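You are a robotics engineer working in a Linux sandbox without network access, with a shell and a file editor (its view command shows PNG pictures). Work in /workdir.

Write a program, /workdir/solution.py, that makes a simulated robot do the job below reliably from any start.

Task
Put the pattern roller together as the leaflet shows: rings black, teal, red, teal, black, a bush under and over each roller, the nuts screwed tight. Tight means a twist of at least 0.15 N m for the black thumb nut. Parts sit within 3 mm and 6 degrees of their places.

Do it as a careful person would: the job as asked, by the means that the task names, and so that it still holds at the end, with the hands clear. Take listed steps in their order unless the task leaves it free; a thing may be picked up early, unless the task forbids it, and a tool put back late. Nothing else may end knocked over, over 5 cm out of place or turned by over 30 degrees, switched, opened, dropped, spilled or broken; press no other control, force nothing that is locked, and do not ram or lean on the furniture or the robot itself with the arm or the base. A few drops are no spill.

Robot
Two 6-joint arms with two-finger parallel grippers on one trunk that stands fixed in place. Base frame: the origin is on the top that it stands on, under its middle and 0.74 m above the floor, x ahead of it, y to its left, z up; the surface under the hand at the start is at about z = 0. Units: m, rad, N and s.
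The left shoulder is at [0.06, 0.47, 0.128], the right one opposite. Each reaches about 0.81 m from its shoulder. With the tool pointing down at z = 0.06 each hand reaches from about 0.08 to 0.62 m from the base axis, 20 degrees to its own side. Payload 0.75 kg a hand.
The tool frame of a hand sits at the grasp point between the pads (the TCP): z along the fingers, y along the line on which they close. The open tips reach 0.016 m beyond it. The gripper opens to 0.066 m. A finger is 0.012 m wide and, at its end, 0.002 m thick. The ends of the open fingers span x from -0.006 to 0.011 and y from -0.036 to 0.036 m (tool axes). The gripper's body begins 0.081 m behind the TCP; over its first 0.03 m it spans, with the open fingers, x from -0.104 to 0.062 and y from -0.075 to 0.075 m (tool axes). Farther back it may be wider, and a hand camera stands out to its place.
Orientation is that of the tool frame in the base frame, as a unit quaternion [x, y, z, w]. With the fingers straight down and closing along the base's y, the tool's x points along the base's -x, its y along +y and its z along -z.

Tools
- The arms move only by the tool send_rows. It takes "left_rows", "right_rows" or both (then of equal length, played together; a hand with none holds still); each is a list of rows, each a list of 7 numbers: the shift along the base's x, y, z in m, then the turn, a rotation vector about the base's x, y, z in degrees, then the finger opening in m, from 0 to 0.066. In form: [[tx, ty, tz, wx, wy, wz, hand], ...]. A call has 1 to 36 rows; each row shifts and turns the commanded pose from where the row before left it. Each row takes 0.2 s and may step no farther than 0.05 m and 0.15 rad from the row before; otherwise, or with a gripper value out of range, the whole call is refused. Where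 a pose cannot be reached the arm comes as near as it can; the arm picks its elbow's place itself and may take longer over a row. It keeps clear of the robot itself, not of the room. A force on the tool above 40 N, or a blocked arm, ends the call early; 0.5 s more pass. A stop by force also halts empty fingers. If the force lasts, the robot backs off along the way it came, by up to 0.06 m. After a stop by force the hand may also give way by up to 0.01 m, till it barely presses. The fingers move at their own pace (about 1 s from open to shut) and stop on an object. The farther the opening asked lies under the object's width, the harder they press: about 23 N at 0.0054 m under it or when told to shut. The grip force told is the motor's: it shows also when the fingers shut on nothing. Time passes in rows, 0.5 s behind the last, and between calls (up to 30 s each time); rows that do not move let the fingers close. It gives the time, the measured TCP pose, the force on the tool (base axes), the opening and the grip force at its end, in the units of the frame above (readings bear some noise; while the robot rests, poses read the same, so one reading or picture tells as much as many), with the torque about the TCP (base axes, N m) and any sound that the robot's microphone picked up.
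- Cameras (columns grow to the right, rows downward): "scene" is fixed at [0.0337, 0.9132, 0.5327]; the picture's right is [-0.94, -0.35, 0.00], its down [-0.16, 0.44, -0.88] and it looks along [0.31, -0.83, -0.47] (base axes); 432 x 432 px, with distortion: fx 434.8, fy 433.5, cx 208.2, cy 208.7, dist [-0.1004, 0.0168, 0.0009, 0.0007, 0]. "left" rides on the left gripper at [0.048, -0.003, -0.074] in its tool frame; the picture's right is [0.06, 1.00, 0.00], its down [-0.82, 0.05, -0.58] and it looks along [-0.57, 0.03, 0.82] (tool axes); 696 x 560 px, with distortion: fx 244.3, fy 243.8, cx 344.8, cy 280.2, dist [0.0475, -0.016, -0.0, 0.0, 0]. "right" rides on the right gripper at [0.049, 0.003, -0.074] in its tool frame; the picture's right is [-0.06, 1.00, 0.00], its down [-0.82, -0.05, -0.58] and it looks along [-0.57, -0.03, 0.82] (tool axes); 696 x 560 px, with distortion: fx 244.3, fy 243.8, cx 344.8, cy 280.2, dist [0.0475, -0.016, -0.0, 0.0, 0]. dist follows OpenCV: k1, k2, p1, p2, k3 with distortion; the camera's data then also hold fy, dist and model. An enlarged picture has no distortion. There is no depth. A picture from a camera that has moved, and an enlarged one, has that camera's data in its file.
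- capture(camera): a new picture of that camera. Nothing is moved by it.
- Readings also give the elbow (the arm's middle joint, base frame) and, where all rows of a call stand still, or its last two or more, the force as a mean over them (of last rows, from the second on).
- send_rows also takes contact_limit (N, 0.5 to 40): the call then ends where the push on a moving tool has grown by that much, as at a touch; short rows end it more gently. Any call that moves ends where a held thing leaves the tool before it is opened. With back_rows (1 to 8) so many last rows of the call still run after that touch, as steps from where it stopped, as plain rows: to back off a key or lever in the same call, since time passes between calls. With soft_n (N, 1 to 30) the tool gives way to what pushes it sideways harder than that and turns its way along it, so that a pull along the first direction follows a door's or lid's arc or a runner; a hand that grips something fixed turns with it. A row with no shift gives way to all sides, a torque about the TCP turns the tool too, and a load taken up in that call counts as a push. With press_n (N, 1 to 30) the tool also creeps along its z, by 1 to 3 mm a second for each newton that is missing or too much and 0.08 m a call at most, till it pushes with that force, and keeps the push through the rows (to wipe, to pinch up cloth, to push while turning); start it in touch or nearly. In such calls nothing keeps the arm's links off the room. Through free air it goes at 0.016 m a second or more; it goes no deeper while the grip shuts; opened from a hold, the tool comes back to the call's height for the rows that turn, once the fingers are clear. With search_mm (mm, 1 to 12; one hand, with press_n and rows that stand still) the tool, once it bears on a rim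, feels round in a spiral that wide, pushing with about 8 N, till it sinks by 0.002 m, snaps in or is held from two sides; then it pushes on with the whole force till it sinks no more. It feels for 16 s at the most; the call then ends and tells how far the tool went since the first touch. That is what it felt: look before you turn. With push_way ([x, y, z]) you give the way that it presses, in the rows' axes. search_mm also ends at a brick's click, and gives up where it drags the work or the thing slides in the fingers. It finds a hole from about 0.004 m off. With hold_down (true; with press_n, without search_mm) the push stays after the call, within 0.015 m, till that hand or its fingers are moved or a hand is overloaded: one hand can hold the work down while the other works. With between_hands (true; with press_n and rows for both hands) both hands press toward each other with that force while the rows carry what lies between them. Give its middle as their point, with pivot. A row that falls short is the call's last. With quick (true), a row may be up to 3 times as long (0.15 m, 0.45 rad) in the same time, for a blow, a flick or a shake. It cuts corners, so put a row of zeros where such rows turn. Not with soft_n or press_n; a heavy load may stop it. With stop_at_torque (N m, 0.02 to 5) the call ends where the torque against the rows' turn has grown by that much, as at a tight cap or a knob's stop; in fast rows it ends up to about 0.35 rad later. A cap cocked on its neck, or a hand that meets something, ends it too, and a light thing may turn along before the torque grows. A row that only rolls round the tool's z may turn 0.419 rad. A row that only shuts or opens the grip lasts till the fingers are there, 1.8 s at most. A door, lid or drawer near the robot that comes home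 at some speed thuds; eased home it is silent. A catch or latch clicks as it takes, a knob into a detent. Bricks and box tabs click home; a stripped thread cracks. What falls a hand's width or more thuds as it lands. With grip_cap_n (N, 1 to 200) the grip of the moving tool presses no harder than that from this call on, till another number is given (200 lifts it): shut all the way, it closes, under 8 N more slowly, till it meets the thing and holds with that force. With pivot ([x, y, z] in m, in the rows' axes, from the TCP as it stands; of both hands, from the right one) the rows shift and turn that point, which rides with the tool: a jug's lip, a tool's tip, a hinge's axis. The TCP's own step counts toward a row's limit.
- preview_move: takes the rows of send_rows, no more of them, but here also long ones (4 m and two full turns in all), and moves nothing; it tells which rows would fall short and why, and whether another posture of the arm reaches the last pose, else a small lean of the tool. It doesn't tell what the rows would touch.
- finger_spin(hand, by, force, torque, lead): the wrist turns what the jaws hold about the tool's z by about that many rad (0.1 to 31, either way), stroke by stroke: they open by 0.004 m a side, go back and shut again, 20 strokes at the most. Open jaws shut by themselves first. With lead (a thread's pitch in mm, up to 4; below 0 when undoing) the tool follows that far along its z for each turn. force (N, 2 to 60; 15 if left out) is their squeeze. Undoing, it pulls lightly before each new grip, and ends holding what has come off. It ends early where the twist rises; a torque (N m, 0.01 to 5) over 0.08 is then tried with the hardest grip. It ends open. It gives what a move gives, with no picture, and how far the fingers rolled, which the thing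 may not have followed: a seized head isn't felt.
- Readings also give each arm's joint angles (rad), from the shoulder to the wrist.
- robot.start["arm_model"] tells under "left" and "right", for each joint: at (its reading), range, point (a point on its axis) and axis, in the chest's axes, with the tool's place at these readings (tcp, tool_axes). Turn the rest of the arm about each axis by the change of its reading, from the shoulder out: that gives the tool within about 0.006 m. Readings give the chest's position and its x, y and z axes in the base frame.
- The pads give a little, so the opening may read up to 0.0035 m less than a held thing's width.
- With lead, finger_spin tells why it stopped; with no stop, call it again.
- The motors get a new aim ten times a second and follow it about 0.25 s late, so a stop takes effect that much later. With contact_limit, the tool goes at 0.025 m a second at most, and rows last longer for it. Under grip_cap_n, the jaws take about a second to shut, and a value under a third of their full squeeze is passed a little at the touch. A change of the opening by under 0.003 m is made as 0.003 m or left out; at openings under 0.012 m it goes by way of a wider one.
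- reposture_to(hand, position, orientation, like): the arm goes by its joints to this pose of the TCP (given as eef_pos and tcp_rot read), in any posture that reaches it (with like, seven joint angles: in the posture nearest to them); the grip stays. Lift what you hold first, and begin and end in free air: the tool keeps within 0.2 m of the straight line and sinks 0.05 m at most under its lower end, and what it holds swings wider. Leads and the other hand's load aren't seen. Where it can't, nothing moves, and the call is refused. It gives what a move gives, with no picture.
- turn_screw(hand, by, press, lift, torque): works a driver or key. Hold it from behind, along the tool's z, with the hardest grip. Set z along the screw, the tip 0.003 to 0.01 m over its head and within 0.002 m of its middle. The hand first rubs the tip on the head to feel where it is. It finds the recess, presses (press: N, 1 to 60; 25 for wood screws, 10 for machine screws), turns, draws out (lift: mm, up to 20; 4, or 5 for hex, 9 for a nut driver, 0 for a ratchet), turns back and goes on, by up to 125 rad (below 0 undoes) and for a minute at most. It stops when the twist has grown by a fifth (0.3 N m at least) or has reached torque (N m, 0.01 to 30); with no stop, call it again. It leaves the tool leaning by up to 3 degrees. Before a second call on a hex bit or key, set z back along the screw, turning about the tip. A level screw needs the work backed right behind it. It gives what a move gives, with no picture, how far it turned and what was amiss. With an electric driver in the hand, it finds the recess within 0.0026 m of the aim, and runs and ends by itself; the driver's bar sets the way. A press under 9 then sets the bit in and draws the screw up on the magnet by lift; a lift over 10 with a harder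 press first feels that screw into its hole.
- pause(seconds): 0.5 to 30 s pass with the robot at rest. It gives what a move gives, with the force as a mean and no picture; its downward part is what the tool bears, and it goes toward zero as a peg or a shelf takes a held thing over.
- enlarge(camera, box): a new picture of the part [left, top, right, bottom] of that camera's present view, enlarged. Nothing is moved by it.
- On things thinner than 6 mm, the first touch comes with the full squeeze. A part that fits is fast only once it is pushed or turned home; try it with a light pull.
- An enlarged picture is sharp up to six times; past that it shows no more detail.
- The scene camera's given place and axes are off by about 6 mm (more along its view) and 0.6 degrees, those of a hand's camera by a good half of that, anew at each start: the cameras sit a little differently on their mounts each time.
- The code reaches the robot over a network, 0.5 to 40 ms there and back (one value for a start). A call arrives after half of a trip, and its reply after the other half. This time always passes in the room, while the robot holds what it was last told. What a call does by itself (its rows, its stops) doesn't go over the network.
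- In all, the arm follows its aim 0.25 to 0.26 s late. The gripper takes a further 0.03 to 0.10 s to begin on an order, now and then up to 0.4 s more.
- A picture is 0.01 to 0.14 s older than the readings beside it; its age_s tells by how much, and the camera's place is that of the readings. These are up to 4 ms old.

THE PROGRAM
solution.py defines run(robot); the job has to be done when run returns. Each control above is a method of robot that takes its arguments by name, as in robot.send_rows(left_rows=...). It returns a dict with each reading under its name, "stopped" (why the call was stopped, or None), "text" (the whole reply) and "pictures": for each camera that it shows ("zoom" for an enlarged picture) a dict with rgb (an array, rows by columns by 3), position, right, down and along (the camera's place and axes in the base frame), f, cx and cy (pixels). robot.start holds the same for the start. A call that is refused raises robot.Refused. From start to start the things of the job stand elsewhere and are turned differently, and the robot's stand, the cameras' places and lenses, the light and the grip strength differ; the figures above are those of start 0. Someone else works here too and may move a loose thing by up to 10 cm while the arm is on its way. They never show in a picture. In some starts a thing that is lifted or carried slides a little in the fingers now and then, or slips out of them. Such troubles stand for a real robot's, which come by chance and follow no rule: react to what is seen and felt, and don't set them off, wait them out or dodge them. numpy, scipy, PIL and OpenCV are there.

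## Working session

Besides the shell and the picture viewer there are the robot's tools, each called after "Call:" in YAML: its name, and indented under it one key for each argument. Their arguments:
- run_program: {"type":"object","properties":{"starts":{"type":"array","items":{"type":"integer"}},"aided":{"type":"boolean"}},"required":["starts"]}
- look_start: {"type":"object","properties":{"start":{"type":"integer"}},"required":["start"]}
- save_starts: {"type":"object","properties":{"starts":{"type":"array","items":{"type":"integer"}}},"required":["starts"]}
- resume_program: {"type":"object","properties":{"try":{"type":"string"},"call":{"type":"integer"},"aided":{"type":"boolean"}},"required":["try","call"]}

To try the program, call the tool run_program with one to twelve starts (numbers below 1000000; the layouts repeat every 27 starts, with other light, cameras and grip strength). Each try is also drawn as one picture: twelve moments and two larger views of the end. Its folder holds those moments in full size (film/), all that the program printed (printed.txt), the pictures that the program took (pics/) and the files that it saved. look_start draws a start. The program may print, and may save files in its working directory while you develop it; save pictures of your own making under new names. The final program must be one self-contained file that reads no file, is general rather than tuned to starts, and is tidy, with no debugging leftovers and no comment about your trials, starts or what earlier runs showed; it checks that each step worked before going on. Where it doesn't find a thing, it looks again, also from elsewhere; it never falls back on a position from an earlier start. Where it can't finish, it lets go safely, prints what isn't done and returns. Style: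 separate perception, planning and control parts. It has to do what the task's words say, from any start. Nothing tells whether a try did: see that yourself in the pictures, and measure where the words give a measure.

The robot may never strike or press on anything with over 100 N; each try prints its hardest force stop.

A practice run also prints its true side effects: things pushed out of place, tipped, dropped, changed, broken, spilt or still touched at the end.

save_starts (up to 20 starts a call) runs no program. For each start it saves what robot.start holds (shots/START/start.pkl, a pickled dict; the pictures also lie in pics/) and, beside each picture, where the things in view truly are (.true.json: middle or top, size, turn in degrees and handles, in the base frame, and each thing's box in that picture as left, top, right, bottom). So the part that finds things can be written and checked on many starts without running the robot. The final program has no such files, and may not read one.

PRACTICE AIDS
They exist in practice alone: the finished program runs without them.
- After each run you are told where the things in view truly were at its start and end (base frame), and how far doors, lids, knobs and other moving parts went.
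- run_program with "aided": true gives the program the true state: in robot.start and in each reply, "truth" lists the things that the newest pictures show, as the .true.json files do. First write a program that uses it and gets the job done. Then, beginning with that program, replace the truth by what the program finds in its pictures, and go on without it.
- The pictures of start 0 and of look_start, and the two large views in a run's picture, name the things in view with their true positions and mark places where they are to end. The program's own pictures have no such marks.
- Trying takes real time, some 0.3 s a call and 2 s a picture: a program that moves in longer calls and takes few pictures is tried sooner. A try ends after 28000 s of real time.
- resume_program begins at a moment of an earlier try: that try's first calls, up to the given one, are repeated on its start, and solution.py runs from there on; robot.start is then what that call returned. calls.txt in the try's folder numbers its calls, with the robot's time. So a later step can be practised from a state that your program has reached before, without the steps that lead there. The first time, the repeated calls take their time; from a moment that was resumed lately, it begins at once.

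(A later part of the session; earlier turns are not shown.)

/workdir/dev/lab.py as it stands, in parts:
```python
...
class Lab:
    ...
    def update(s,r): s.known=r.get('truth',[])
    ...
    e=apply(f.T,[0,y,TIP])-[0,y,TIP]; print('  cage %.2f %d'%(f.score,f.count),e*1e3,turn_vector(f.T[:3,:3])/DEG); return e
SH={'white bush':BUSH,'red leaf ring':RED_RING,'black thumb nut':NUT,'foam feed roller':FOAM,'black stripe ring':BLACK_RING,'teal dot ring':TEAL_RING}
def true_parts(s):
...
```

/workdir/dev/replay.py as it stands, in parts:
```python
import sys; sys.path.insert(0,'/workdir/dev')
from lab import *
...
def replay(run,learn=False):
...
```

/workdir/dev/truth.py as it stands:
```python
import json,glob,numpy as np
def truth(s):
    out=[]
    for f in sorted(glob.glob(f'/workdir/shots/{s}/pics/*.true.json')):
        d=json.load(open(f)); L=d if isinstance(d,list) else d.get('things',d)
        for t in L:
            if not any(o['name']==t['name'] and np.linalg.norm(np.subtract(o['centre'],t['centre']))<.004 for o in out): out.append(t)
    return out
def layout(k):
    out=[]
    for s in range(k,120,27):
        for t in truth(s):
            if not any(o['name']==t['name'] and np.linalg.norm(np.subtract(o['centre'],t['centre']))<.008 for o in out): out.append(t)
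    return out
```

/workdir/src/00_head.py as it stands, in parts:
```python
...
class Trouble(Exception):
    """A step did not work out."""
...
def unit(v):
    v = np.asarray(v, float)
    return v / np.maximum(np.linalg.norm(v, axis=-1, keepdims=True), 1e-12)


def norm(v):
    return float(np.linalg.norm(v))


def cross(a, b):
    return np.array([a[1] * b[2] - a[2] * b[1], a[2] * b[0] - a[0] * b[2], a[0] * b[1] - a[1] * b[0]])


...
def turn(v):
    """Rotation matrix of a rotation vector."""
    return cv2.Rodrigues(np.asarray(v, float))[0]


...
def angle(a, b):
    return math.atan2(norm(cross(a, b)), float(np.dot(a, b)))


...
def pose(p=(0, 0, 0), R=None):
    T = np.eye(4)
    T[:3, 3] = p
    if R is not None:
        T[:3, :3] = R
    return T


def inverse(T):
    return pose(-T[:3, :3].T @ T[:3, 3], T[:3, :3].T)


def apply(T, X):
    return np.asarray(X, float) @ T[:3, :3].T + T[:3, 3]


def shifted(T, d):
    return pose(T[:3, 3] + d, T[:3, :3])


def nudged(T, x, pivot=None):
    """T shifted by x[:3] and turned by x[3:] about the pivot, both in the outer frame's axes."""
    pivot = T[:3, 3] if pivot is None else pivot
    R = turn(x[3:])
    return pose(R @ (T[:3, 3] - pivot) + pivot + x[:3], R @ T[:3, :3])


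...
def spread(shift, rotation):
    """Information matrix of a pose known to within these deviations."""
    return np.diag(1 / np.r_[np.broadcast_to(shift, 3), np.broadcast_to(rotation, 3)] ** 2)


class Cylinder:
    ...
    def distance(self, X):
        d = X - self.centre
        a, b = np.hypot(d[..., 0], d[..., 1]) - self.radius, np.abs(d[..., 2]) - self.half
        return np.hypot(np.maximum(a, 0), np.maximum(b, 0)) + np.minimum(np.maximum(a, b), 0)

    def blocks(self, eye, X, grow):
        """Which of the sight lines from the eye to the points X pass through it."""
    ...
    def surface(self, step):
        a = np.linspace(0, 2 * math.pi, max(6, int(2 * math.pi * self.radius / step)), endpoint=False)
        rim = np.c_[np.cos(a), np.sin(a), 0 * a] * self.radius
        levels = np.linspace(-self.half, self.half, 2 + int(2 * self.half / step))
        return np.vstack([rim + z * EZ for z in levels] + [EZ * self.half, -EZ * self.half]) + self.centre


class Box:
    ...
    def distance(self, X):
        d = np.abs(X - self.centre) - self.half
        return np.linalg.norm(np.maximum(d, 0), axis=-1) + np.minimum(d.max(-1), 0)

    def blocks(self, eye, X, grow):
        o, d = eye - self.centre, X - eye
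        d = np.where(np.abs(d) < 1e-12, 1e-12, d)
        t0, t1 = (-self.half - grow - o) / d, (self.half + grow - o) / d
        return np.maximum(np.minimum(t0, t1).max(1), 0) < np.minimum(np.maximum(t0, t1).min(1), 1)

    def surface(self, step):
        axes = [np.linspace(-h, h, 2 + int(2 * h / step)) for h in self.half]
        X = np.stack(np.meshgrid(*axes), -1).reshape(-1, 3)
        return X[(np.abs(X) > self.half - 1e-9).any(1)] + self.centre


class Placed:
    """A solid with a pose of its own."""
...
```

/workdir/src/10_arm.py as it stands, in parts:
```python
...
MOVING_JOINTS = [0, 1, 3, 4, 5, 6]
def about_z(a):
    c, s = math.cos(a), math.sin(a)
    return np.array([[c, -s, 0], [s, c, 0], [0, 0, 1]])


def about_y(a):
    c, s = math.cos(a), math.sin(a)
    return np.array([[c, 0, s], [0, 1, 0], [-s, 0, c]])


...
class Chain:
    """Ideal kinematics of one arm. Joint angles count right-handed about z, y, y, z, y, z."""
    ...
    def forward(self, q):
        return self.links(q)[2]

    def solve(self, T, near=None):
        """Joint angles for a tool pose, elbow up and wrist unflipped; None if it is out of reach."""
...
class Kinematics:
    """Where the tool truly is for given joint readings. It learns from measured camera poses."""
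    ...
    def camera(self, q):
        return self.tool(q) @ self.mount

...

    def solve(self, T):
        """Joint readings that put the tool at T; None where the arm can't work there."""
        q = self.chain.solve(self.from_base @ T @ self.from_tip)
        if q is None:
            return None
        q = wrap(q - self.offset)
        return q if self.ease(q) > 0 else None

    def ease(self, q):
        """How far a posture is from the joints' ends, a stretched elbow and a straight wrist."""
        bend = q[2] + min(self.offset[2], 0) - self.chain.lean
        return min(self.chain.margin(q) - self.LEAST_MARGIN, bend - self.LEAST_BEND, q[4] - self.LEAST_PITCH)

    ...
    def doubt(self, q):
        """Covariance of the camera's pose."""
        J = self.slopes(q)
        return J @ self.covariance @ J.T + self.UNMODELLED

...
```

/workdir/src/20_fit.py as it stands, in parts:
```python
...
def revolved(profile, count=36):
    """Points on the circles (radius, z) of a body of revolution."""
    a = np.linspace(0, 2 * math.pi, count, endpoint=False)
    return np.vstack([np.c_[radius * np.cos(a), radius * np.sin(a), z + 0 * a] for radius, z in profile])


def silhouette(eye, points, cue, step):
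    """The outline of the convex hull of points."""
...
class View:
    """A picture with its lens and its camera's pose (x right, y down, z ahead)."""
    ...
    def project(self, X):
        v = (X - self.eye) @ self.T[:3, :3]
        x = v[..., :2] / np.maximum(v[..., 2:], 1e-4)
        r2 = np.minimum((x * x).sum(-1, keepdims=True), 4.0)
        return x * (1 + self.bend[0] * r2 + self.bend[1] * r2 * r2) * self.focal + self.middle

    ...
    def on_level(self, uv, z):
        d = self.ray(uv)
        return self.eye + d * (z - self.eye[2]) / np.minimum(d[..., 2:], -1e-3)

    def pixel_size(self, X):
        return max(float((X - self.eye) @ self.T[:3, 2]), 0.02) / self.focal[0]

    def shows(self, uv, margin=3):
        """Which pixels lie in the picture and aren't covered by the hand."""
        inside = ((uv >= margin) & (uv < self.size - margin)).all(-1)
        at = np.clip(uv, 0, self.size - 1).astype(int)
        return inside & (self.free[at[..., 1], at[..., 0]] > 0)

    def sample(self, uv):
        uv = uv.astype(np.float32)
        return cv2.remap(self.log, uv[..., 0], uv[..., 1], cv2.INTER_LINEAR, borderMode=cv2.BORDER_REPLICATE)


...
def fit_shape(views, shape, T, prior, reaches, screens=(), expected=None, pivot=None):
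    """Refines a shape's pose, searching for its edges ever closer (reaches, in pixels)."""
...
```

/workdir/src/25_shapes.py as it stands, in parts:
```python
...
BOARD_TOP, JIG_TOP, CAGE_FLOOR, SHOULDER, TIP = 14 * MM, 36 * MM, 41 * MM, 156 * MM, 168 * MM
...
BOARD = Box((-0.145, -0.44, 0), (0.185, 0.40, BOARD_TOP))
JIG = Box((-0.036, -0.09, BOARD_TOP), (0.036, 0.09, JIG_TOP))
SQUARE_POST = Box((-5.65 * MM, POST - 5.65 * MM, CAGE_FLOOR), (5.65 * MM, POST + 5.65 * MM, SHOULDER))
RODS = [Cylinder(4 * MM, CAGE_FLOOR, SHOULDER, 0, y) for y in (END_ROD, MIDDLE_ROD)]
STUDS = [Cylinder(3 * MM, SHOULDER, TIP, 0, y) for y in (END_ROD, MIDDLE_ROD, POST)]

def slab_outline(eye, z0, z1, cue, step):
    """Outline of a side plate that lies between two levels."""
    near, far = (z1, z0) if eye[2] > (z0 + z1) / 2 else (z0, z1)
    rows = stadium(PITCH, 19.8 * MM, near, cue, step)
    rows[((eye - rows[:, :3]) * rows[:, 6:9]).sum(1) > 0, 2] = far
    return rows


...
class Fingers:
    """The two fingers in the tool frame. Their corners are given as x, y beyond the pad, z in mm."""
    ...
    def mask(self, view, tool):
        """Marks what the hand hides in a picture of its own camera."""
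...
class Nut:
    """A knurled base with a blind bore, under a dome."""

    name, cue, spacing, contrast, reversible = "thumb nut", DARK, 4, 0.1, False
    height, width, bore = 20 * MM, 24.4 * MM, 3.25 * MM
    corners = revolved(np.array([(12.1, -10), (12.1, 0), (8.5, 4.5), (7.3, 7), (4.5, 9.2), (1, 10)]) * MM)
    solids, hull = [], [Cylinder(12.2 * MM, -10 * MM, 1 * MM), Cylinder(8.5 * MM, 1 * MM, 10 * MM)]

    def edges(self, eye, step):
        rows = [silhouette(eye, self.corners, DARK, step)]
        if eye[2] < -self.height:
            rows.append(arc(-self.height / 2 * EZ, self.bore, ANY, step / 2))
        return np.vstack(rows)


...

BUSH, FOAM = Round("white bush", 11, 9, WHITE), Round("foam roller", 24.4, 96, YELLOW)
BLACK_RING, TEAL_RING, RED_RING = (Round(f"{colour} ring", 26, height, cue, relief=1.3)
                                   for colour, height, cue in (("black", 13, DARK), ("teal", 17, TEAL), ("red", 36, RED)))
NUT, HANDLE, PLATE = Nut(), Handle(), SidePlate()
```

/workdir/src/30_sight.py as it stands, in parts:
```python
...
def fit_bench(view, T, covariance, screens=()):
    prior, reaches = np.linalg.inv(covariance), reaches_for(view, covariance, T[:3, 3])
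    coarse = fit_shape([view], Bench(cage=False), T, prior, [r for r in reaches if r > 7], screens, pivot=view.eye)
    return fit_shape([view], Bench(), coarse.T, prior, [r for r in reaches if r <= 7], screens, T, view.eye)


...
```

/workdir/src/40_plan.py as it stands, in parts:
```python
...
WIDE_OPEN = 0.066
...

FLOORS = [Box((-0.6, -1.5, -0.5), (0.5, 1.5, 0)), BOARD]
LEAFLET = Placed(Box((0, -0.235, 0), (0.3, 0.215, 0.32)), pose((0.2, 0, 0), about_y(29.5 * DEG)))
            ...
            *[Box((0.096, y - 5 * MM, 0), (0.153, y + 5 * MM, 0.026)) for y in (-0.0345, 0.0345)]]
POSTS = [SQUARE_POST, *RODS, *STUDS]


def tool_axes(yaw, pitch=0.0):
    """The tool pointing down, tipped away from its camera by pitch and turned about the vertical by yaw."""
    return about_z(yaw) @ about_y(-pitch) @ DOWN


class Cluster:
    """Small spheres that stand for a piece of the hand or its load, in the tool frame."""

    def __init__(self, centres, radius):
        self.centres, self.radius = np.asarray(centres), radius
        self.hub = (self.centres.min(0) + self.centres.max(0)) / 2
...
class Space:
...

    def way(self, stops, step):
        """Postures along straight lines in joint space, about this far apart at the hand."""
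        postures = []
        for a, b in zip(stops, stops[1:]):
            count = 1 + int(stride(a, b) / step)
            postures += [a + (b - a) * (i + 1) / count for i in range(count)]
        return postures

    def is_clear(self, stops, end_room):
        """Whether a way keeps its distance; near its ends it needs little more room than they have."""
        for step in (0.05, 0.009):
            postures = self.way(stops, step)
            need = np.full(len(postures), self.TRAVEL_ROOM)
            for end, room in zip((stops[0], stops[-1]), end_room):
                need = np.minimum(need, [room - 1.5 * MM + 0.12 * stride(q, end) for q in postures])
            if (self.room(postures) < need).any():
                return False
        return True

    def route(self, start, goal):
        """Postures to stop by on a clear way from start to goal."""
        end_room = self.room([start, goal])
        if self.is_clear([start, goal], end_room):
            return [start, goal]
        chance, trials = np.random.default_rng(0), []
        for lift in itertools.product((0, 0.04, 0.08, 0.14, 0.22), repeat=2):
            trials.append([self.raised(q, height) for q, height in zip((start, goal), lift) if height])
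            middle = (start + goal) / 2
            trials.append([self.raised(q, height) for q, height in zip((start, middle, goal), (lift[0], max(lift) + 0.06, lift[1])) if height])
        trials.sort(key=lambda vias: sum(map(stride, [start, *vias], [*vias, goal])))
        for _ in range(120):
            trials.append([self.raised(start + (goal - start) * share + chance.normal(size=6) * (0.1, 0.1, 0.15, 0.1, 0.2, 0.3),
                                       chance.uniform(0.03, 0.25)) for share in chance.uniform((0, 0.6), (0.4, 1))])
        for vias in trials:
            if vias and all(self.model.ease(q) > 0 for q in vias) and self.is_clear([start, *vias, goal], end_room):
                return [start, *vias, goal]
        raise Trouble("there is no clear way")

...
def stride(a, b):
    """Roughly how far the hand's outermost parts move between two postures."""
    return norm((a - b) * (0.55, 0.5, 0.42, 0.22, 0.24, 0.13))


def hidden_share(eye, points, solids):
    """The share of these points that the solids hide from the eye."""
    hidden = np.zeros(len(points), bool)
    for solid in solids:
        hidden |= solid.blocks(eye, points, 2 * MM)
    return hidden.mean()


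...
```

```bash
cd /workdir && python3 - <<'E'
s=open('src/25_shapes.py').read()
s=s.replace('''revolved(np.array([(12.1, -10), (12.1, 0), (8.5, 4.5), (7.3, 7), (4.5, 9.2), (1, 10)]) * MM)''','''revolved(np.array([(11.75, -10), (11.75, 0.2), (8.6, 4.6), (6.9, 7.5), (4.5, 9.3), (1, 10)]) * MM)''')
s=s.replace('''        rows = [silhouette(eye, self.corners, DARK, step)]
''','''        aside = unit(cross(EZ, eye)) * (11.75 + min(0.55, norm(unit(eye)[:2]))) * MM
        ridges = [side * aside + z * EZ for side in (-1, 1) for z in (-9 * MM, -0.5 * MM)]
        rows = [silhouette(eye, np.vstack([self.corners, ridges]), DARK, step)]
''')
open('src/25_shapes.py','w').write(s)

s=open('src/40_plan.py').read()
a=s.index('FLOORS = ['); b=s.index('def tool_axes')
s=s[:a].rstrip('\n')+'\n\n\n'+s[b:]
open('src/40_plan.py','w').write(s)
s=open('src/25_shapes.py').read()
s=s.replace('''

def slab_outline''','''POSTS = [SQUARE_POST, *RODS, *STUDS]
HANDLE_PEG = Box((-0.072, -0.2635, BOARD_TOP), (-0.058, -0.2495, 0.055))
FIXTURES = [JIG, Box((-0.02, -0.073, JIG_TOP), (0.02, 0.073, CAGE_FLOOR)), HANDLE_PEG,
            *[Box((0.096, y - 5 * MM, 0), (0.153, y + 5 * MM, 0.026)) for y in (-0.0345, 0.0345)]]
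FLOORS = [Box((-0.6, -1.5, -0.5), (0.5, 1.5, 0)), BOARD]
LEAFLET = Placed(Box((0, -0.235, 0), (0.3, 0.215, 0.32)), pose((0.2, 0, 0), about_y(29.5 * DEG)))
SURROUNDINGS = [Box((0.39, -1.5, 0), (0.9, 1.5, 1)), Box((0.21, -0.235, 0), (0.5, 0.215, 0.02)), LEAFLET,
                Box((-0.04, -0.56, 0), (0.08, -0.5, 0.035)), Box((-0.3, -1.2, 0), (0.4, -0.56, 0.1)),
                Box((-0.3, 0.58, 0), (0.4, 1.2, 0.1))]
WORK_AREA = Box((-0.26, -0.54, -1), (0.3, 0.54, 1))


def slab_outline''',1)
s+='''KIT = {BUSH: 4, BLACK_RING: 2, TEAL_RING: 2, RED_RING: 1, FOAM: 1, HANDLE: 1, PLATE: 1, NUT: 3}
'''
open('src/25_shapes.py','w').write(s)
E
cat > src/50_control.py <<'E'


# ======================================================================================
# Control: one arm with its gripper and camera
# ======================================================================================

class Link:
    """The robot, with its newest readings."""

    def __init__(self, robot):
        self.robot, self.readings = robot, dict(robot.start)

    def call(self, name, **arguments):
        try:
            reply = getattr(self.robot, name)(**arguments)
        except self.robot.Refused as refusal:
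            raise Trouble(f"{name} was refused: {refusal}")
        self.readings.update({key: value for key, value in reply.items() if key != "pictures"})
        return reply


class Hand:
    """The joints are soft, so their aims have to lead them by what friction and weight take."""

    FRICTION = np.array([0.005, 0.010, 0.009, 0.003, 0.003, 0.0065])
    SAG_PER_LEVER = np.array([0, 0.035, 0.010, 0.05, 0.02, 0])
    RUN_UP = np.array([0.010, 0.012, 0.016, 0.02, 0.025, 0.03])

    def __init__(self, link, side):
        self.link, self.side = link, side
        start = link.robot.start
        self.chain = Chain(start["arm_model"][side], np.array(start["chest position"]))
        self.lens = View(start["pictures"][side])
        self.told_mount = inverse(self.told) @ self.lens.told
        self.model = Kinematics(self.chain, self.told_mount)
        self.opening, self.load = WIDE_OPEN, None
        self.forget_aim()

    def reading(self, name):
        return self.link.readings[f"{self.side}_{name}"]

    @property
    def told(self):
        return pose(self.reading("eef_pos"), Rotation.from_quat(self.reading("tcp_rot")).as_matrix())

    @property
    def width(self):
        return self.reading("width")

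    def joints_at(self, told):
        read = np.array(self.reading("joint angles"))[MOVING_JOINTS] * self.chain.signs
        q = self.chain.solve(told, read)
        return q if q is not None and np.abs(q - read).max() < 0.15 else read

    @property
    def q(self):
        return self.joints_at(self.told)

    @property
    def tool(self):
        return self.model.tool(self.q)

    def aim_for(self, q):
        points, axes = self.chain.axes(q)
        levers = (axes * np.cross(apply(self.chain.forward(q), (0, 0, -0.11)) - points, EZ)).sum(1)
        return self.chain.forward(q + self.FRICTION * self.heading + self.SAG_PER_LEVER * levers)

    def forget_aim(self):
        """After a stop the robot aims at where it stands."""
        self.wish, self.heading = self.q, np.zeros(6)
        self.aim = self.aim_for(self.wish)

    def trim(self, gain):
        """At rest in free air, takes up what the arm still lags behind."""
        self.wish = self.q
        self.aim = nudged(self.aim, gain * gap(self.aim, self.aim_for(self.wish)))

    def send(self, postures, opening=None, **options):
        """Plays a row for each posture (None: stand still), more for a long step. Tells whether all were played."""
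        self.opening = self.opening if opening is None else float(np.clip(opening, 0, WIDE_OPEN))
        steps = []
        for q in postures:
            step = np.zeros(6)
            if q is not None:
                self.heading, self.wish = np.clip(self.heading + (q - self.wish) / 0.001, -1, 1), q
                step = gap(self.aim, self.aim_for(q))
                self.aim = nudged(self.aim, step)
            count = 1 + int(max(norm(step[:3]) / 0.049, norm(step[3:]) / 0.148))
            steps += [step / count] * count
        for first in range(0, len(steps), 36):
            rows = [[*map(float, step[:3]), *map(float, step[3:] / DEG), self.opening] for step in steps[first:first + 36]]
            reply = self.link.call("send_rows", **{f"{self.side}_rows": rows}, **options)
            if reply["stopped"] or any("out of reach" in key for key in reply):
                self.forget_aim()
                return False
        return True

    def move(self, postures, opening=None, **options):
        if not self.send(postures, opening, **options):
            raise Trouble(f"the {self.side} arm was held up: {self.link.readings['stopped'] or 'out of reach'}")

    def grip(self, opening, **options):
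        self.send([None], opening, **options)
        return self.width

    def posture(self, T):
        q = self.model.solve(T, slack=0.035)
        if q is None:
            raise Trouble(f"the {self.side} hand can't reach there")
        return q

    def straight(self, start, end, step):
        """Postures along a straight way between two tool poses."""
        way = gap(start, end)
        count = 1 + int(max(norm(way[:3]), 0.3 * norm(way[3:])) / step)
        return [self.posture(nudged(start, way * (i + 1) / count)) for i in range(count)]

    def swing_to(self, stops, opening=None):
        """Goes by way of these postures, pausing at each."""
        postures = []
        for a, b in zip([self.q, *stops], stops):
            postures += [*way_through([a, b], 0.04), None]
        self.move(postures, opening)
        self.trim(0.5)

    def slide(self, T, step=8 * MM, **options):
        """Goes straight on to T."""
        self.move(self.straight(self.model.tool(self.wish), T, step) + [None], **options)

    def settle(self, T, tolerance, way=-EZ, point=(0, 0, 0), tries=7):
        """Comes to rest at T along the way given, so that friction holds every joint back alike each time.
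        Returns how far off the tool's point has stayed, across that way."""
        q = self.posture(T)
        change = self.posture(shifted(T, 4 * MM * way)) - q
        signs = np.where(np.abs(change) > 3e-4, np.sign(change), np.sign(q - self.q + 1e-9))
        for attempt in range(tries):
            self.move([q - signs * self.RUN_UP * share for share in (1, 1, 0.5, 0)] + [None])
            miss = apply(self.tool, point) - apply(T, point)
            across = norm(miss - (miss @ way) * way)
            if across < tolerance * (1 + 0.15 * attempt) and abs(miss @ way) < 2 * MM + tolerance:
                break
            self.trim(1.0 if attempt == 0 else 0.6)
        self.wish = q
        return across

    def look(self, target=None, span=None):
        """A picture: the whole one, or one enlarged to show this span around the target."""
        zoom = 1.0
        if span is not None:
            self.lens.T = self.model.camera(self.q)
            zoom = min(6.0, self.lens.size[1] * self.lens.pixel_size(target) / span)
        if zoom < 1.2:
            picture = self.link.call("capture", camera=self.side)["pictures"][self.side]
        else:
            half = self.lens.size / zoom / 2
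            middle = np.clip(self.lens.project(target), half, self.lens.size - half)
            box = [int(v) for v in (*(middle - half), *(middle + half))]
            picture = self.link.call("enlarge", camera=self.side, box=box)["pictures"]["zoom"]
        return self.view_of(picture)

    def view_of(self, picture):
        view = View(picture)
        view.hand, view.opening = self, self.width
        view.q = self.joints_at(view.told @ inverse(self.told_mount))
        view.T = self.model.camera(view.q)
        Fingers(view.opening).mask(view, self.model.tool(view.q))
        return view
E
python3 - <<'E'
s=open('/workdir/src/10_arm.py').read()
s=s.replace('def solve(self, T):\n        """Joint readings','def solve(self, T, slack=0.0):\n        """Joint readings').replace('return q if self.ease(q) > 0 else None','return q if self.ease(q) > -slack else None')
open('/workdir/src/10_arm.py','w').write(s)
s=open('/workdir/src/40_plan.py').read()
a=s.index('    def way(self'); b=s.index('    def is_clear')
s=s[:a]+s[b:]
s=s.replace('self.way(stops, step)','way_through(stops, step)')
s=s.replace('''def hidden_share''','''def way_through(stops, step):
    """Postures along straight lines in joint space, about this far apart at the hand."""
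    postures = []
    for a, b in zip(stops, stops[1:]):
        count = 1 + int(stride(a, b) / step)
        postures += [a + (b - a) * (i + 1) / count for i in range(count)]
    return postures


def hidden_share''')
s=s.replace('return [start, goal]\n','return [goal]\n').replace('return [start, *vias, goal]\n','return [*vias, goal]\n')
open('/workdir/src/40_plan.py','w').write(s)
E
cat > src/35_parts.py <<'E'


# ======================================================================================
# Perception: where the parts are
# ======================================================================================

class Part:
    """A part as last seen. Its merit tells how well the pictures bore it out."""

    def __init__(self, shape, T, merit=1.0):
        self.shape, self.T, self.merit, self.failures = shape, T, merit, 0

    @property
    def place(self):
        return self.T[:3, 3]

    @property
    def solids(self):
        return [Placed(solid, self.T) for solid in self.shape.hull]

    @property
    def points(self):
        return apply(self.T, self.shape.corners[::5])


def tilt_of(shape, T):
    """How far a part is from standing the right way up."""
    tilt = angle(T[:3, 2], EZ)
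    return min(tilt, math.pi - tilt) if shape.reversible else tilt


def ground(X):
    """The height of the board or the table under these points."""
    return np.where((np.abs(X[..., :2] - BOARD.centre[:2]) < BOARD.half[:2]).all(-1), BOARD_TOP, 0.0)


def resting(shape, place, R):
    """The pose of a part that rests at this place in this attitude."""
    corners = shape.corners @ R.T
    return pose((*place[:2], (ground(corners + place) - corners[:, 2]).max()), R)


def leaning(bearing, tilt):
    return about_z(bearing) @ about_y(tilt * DEG)


def attitudes(shape, place, count):
    """The ways in which a part may rest at a place, with so many bearings for those that have one."""
    bearings = np.linspace(0, 2 * math.pi, count, endpoint=False)
    if shape is HANDLE:
        poses = (turn(17 * DEG * EX), about_y(math.pi / 2))
        return ([about_z(k * 20 * DEG) @ R for k in range(18) for R in poses]
                + [about_z(k * math.pi / 2) for k in range(4) if HANDLE_PEG.distance(place * (1, 1, 0.5)) < 0.02])
    if shape is PLATE:
        return [about_z(k * 15 * DEG) for k in range(12)]
    found = [np.eye(3)]
    beyond = np.abs(place[:2] - BOARD.centre[:2]) - BOARD.half[:2]
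    if abs(beyond.max()) < shape.width / 2:
        outward = np.sign(place[:2] - BOARD.centre[:2]) * (beyond == beyond.max())
        found.append(leaning(math.atan2(outward[1], outward[0]), 25 if shape.width > 0.04 else 50))
    found += [leaning(bearing / 2, 90) for bearing in bearings[::2]] if shape.reversible else [
        leaning(bearing, tilt) for bearing in bearings for tilt in (90, 142)]
    return found


def blobs(view, shape):
    """Pixels at the middle of patches that have about a part's size and stand out in its colour."""
    level, size = view.log @ np.float32(shape.cue), (shape.width, shape.height) if shape is not PLATE else (shape.width, 0.146)
    least, most = 0.45 * min(size[0] * size[1], size[0] ** 2), 1.5 * size[0] * math.hypot(*size)
    found = []
    for threshold in np.arange(*np.percentile(level[view.free > 0], (20, 99.99)), 0.07):
        _, _, stats, middles = cv2.connectedComponentsWithStats((level > threshold).astype(np.uint8) & view.free, connectivity=4)
        middles, stats = middles[1:][stats[1:, 4] > 40], stats[1:][stats[1:, 4] > 40]
        if len(stats):
            X = view.on_level(middles, BOARD_TOP + shape.height / 2)
            depth = (X - view.eye) @ view.T[:3, 2]
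            scale = depth / view.focal[0] * np.sqrt(depth / np.linalg.norm(X - view.eye, axis=1))
            area, length = stats[:, 4] * scale ** 2, stats[:, 2:4].max(1) * scale
            fits = (least < area) & (area < most) & (length < 1.7 * math.hypot(*size)) & (WORK_AREA.distance(X) < 0)
            for uv, pixels in zip(middles[fits], stats[fits, 4]):
                same = next((group for group in found if norm(group[-1] - uv) < 0.25 * math.sqrt(pixels)), None)
                found.append([uv]) if same is None else same.append(uv)
    return [np.median(group, axis=0) for group in found if len(group) > 1]


def tint(view, shape, T):
    """A part's log colour in a view, less that of the board."""
    board = view.project(BOARD.centre + BOARD.half * [(x, y, 1) for x in np.linspace(-0.9, 0.9, 9) for y in np.linspace(-0.95, 0.95, 25)])
    body = view.project(apply(T, 0.7 * (shape.hull[0].surface(6 * MM) if shape is HANDLE else shape.corners)))
    board, body = board[view.shows(board)], body[view.shows(body)]
    if len(board) < 5 or len(body) < 5:
        return None
    return np.median(view.sample(body[None])[0], axis=0) - np.median(view.sample(board[None])[0], axis=0)


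def reaches_within(view, place, doubt):
    """Search widths in pixels for a part that may be this far off."""
    blur = doubt / view.pixel_size(place)
    return [r for r in (40, 24, 13, 7) if r < 1.4 * blur] + [4, 3]


def fit_part(views, shape, T, doubt, screens, rise=None, tip=0.15):
    """Refines the pose of a part that may be off by doubt sideways, by rise in height and by tip in attitude."""
    prior = spread((doubt, doubt, rise or doubt), (tip, tip, 0.15))
    nearest = min(views, key=lambda view: view.pixel_size(T[:3, 3]))
    return fit_shape(views, shape, T, prior, reaches_within(nearest, T[:3, 3], doubt), screens)


def fit_any_attitude(views, shape, uv, screens, count, doubt):
    """The best fits of a resting part whose middle shows at a pixel of the first view."""
    place, fits = views[0].on_level(uv, BOARD_TOP + shape.height / 2), []
    for R in attitudes(shape, place, count):
        T = resting(shape, place, R)
        for _ in range(2):
            T = resting(shape, views[0].on_level(uv, T[2, 3]), R)
        if shape is PLATE and abs(T[0, 3] - 0.125) < 0.04 and abs(T[1, 3]) < 0.04:
            T[2, 3] = 28.5 * MM
        fits.append(fit_part(views, shape, T, doubt, screens, 3 * MM))
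    return sorted(fits, key=lambda fit: -fit.score * min(1.0, fit.count / 25))
E
cat > /tmp/t3.py <<'E'
import sys; sys.path.insert(0,'/workdir/dev')
from replay import *
run=sys.argv[1]; st=int(run.split('start')[1]); TP=true_parts(st)
from truth import layout
NM={'white bush':BUSH,'red leaf ring':RED_RING,'black thumb nut':NUT,'foam feed roller':FOAM,'black stripe ring':BLACK_RING,'teal dot ring':TEAL_RING,'roller handle':HANDLE,'blue side plate':PLATE}
TR=[(NM[t['name']],np.array(t['centre'])-[.33,.04,0]) for t in layout(st%27) if t['name'] in NM]
V=[v for v in replay(run) if not v.zoom]; V=V[:7]+V[25:31] if len(V)>31 else V
res={s:([],[]) for s in KIT}; t0=time.time(); tb=0
for v in V:
    f=fit_bench(v,pose(),2*v.hand.model.doubt(v.q)); v.T=inverse(f.T)@v.T
    for sh in KIT:
        t=time.time(); B=blobs(v,sh); tb+=time.time()-t
        for uv in B:
            X=v.on_level(uv,.02)
            if LEAFLET.blocks(v.eye,X[None],0)[0] or norm(X-v.eye)>.5: continue
            f=fit_any_attitude([v],sh,uv,[JIG]+POSTS,4,.008 if sh.height>.05 or sh is PLATE else .004)[0]
            c=apply(f.T,[0,-.061,0]) if sh is HANDLE else f.T[:3,3]
            d=min(norm((c-p)[:2]) for s,p in TR if s is sh); ti=tint(v,sh,f.T)
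            res[sh][int(d>.012)].append((f.score,f.count,*(np.zeros(3) if ti is None else [ti.mean(),ti[0]-ti[1],ti[2]-ti[1]]),*f.T[:2,3]*1e3))
print(len(V),'views',time.time()-t0,tb)
np.set_printoptions(precision=2)
for sh,(a,b) in res.items():
    a=np.array(a).reshape(-1,7); b=np.array(b).reshape(-1,7); print(sh.name,len(a),len(b))
    if len(a): print('  true min',a[:,:5].min(0),'med',np.median(a[:,:5],0),'max',a[:,2:5].max(0))
    for r in b[np.argsort(-b[:,0])[:3]]: print('  false',r)
E
python3 /tmp/t3.py 014_start2
```

```text
13 views 47.03344798088074 3.962296724319458
white bush 20 16
  true min [ 0.44 35.    0.04 -0.1   0.06] med [ 0.68 41.    0.23 -0.06  0.11] max [ 0.35 -0.04  0.13]
  false [  0.47  42.    -0.33  -0.29   0.52 125.65  66.24]
  false [   0.33   35.      0.21   -0.06    0.08  220.4  -197.78]
  false [  0.32  14.    -0.24  -0.81   0.09 -84.79 148.66]
black ring 12 94
  true min [ 0.36 34.   -1.23 -0.09  0.12] med [ 0.79 54.5  -0.96 -0.07  0.18] max [-0.74 -0.05  0.19]
  false [  0.89 120.    -1.26  -0.05   0.09 191.66  50.06]
  false [   0.74   43.     -0.27   -0.84    0.08 -103.05  146.13]
  false [   0.67   62.     -0.24   -0.84    0.1  -105.23  146.48]
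teal ring 9 10
  true min [ 0.3  43.   -0.63 -0.94  0.04] med [ 0.77 61.   -0.42 -0.84  0.07] max [-0.24 -0.81  0.1 ]
  false [  0.34  71.    -0.14  -0.42   0.01 -86.16 154.54]
  false [  0.31  30.    -0.6   -0.3    0.4    3.67 -41.81]
  false [ 0.27 50.   -0.19  0.07  0.08 -0.92 65.24]
red ring 5 6
  true min [ 0.27 46.   -0.7   0.69 -0.05] med [ 0.76 55.   -0.57  0.72 -0.02] max [-0.55  0.72  0.02]
  false [ 0.33 71.   -0.21  0.09  0.06  1.05 78.92]
  false [  0.23  53.    -0.51   0.04   0.14  -2.53 -64.53]
  false [   0.23   58.     -0.15    0.14   -0.24   12.29 -524.25]
foam roller 6 27
  true min [ 0.15 49.   -0.28  0.06 -0.51] med [ 0.68 90.   -0.16  0.09 -0.49] max [-0.14  0.1  -0.43]
  false [ 0.46 60.    0.09  0.08  0.01 -9.52 71.51]
  false [   0.45   77.     -0.35    0.07   -0.46  119.88 -198.09]
  false [ 0.41 96.   -0.14 -0.01 -0.   33.48 69.15]
handle 7 135
  true min [  0.53 119.    -1.18  -0.08   0.02] med [  0.87 143.    -1.    -0.02   0.04] max [-0.87  0.01  0.15]
  false [   0.9    92.     -1.     -0.04    0.08  -65.06 -258.  ]
  false [   0.9    92.     -1.     -0.04    0.08  -65.04 -257.95]
  false [   0.85   23.     -0.51   -0.02    0.08 -149.85   87.01]
side plate 4 43
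  true min [ 0.46 83.   -0.58 -0.42  0.56] med [ 0.79 86.5  -0.52 -0.41  0.56] max [-0.42 -0.4   0.57]
  false [  0.38  54.    -0.91  -0.05   0.15  48.39 140.02]
  false [  0.37 109.    -0.43  -0.37   0.51 125.45 -13.34]
  false [  0.37 153.    -0.5   -0.31   0.43 125.99  24.69]
thumb nut 13 52
  true min [ 0.25 16.   -1.38 -0.09  0.06] med [ 0.81 19.   -0.96 -0.07  0.14] max [-0.77 -0.02  0.15]
  false [   0.73   37.     -2.19   -0.06    0.14  -59.45 -217.8 ]
  false [   0.72   34.     -2.12   -0.09    0.17  -99.62 -280.34]
  false [   0.72   36.     -1.99   -0.03    0.18  -76.03 -291.07]
```

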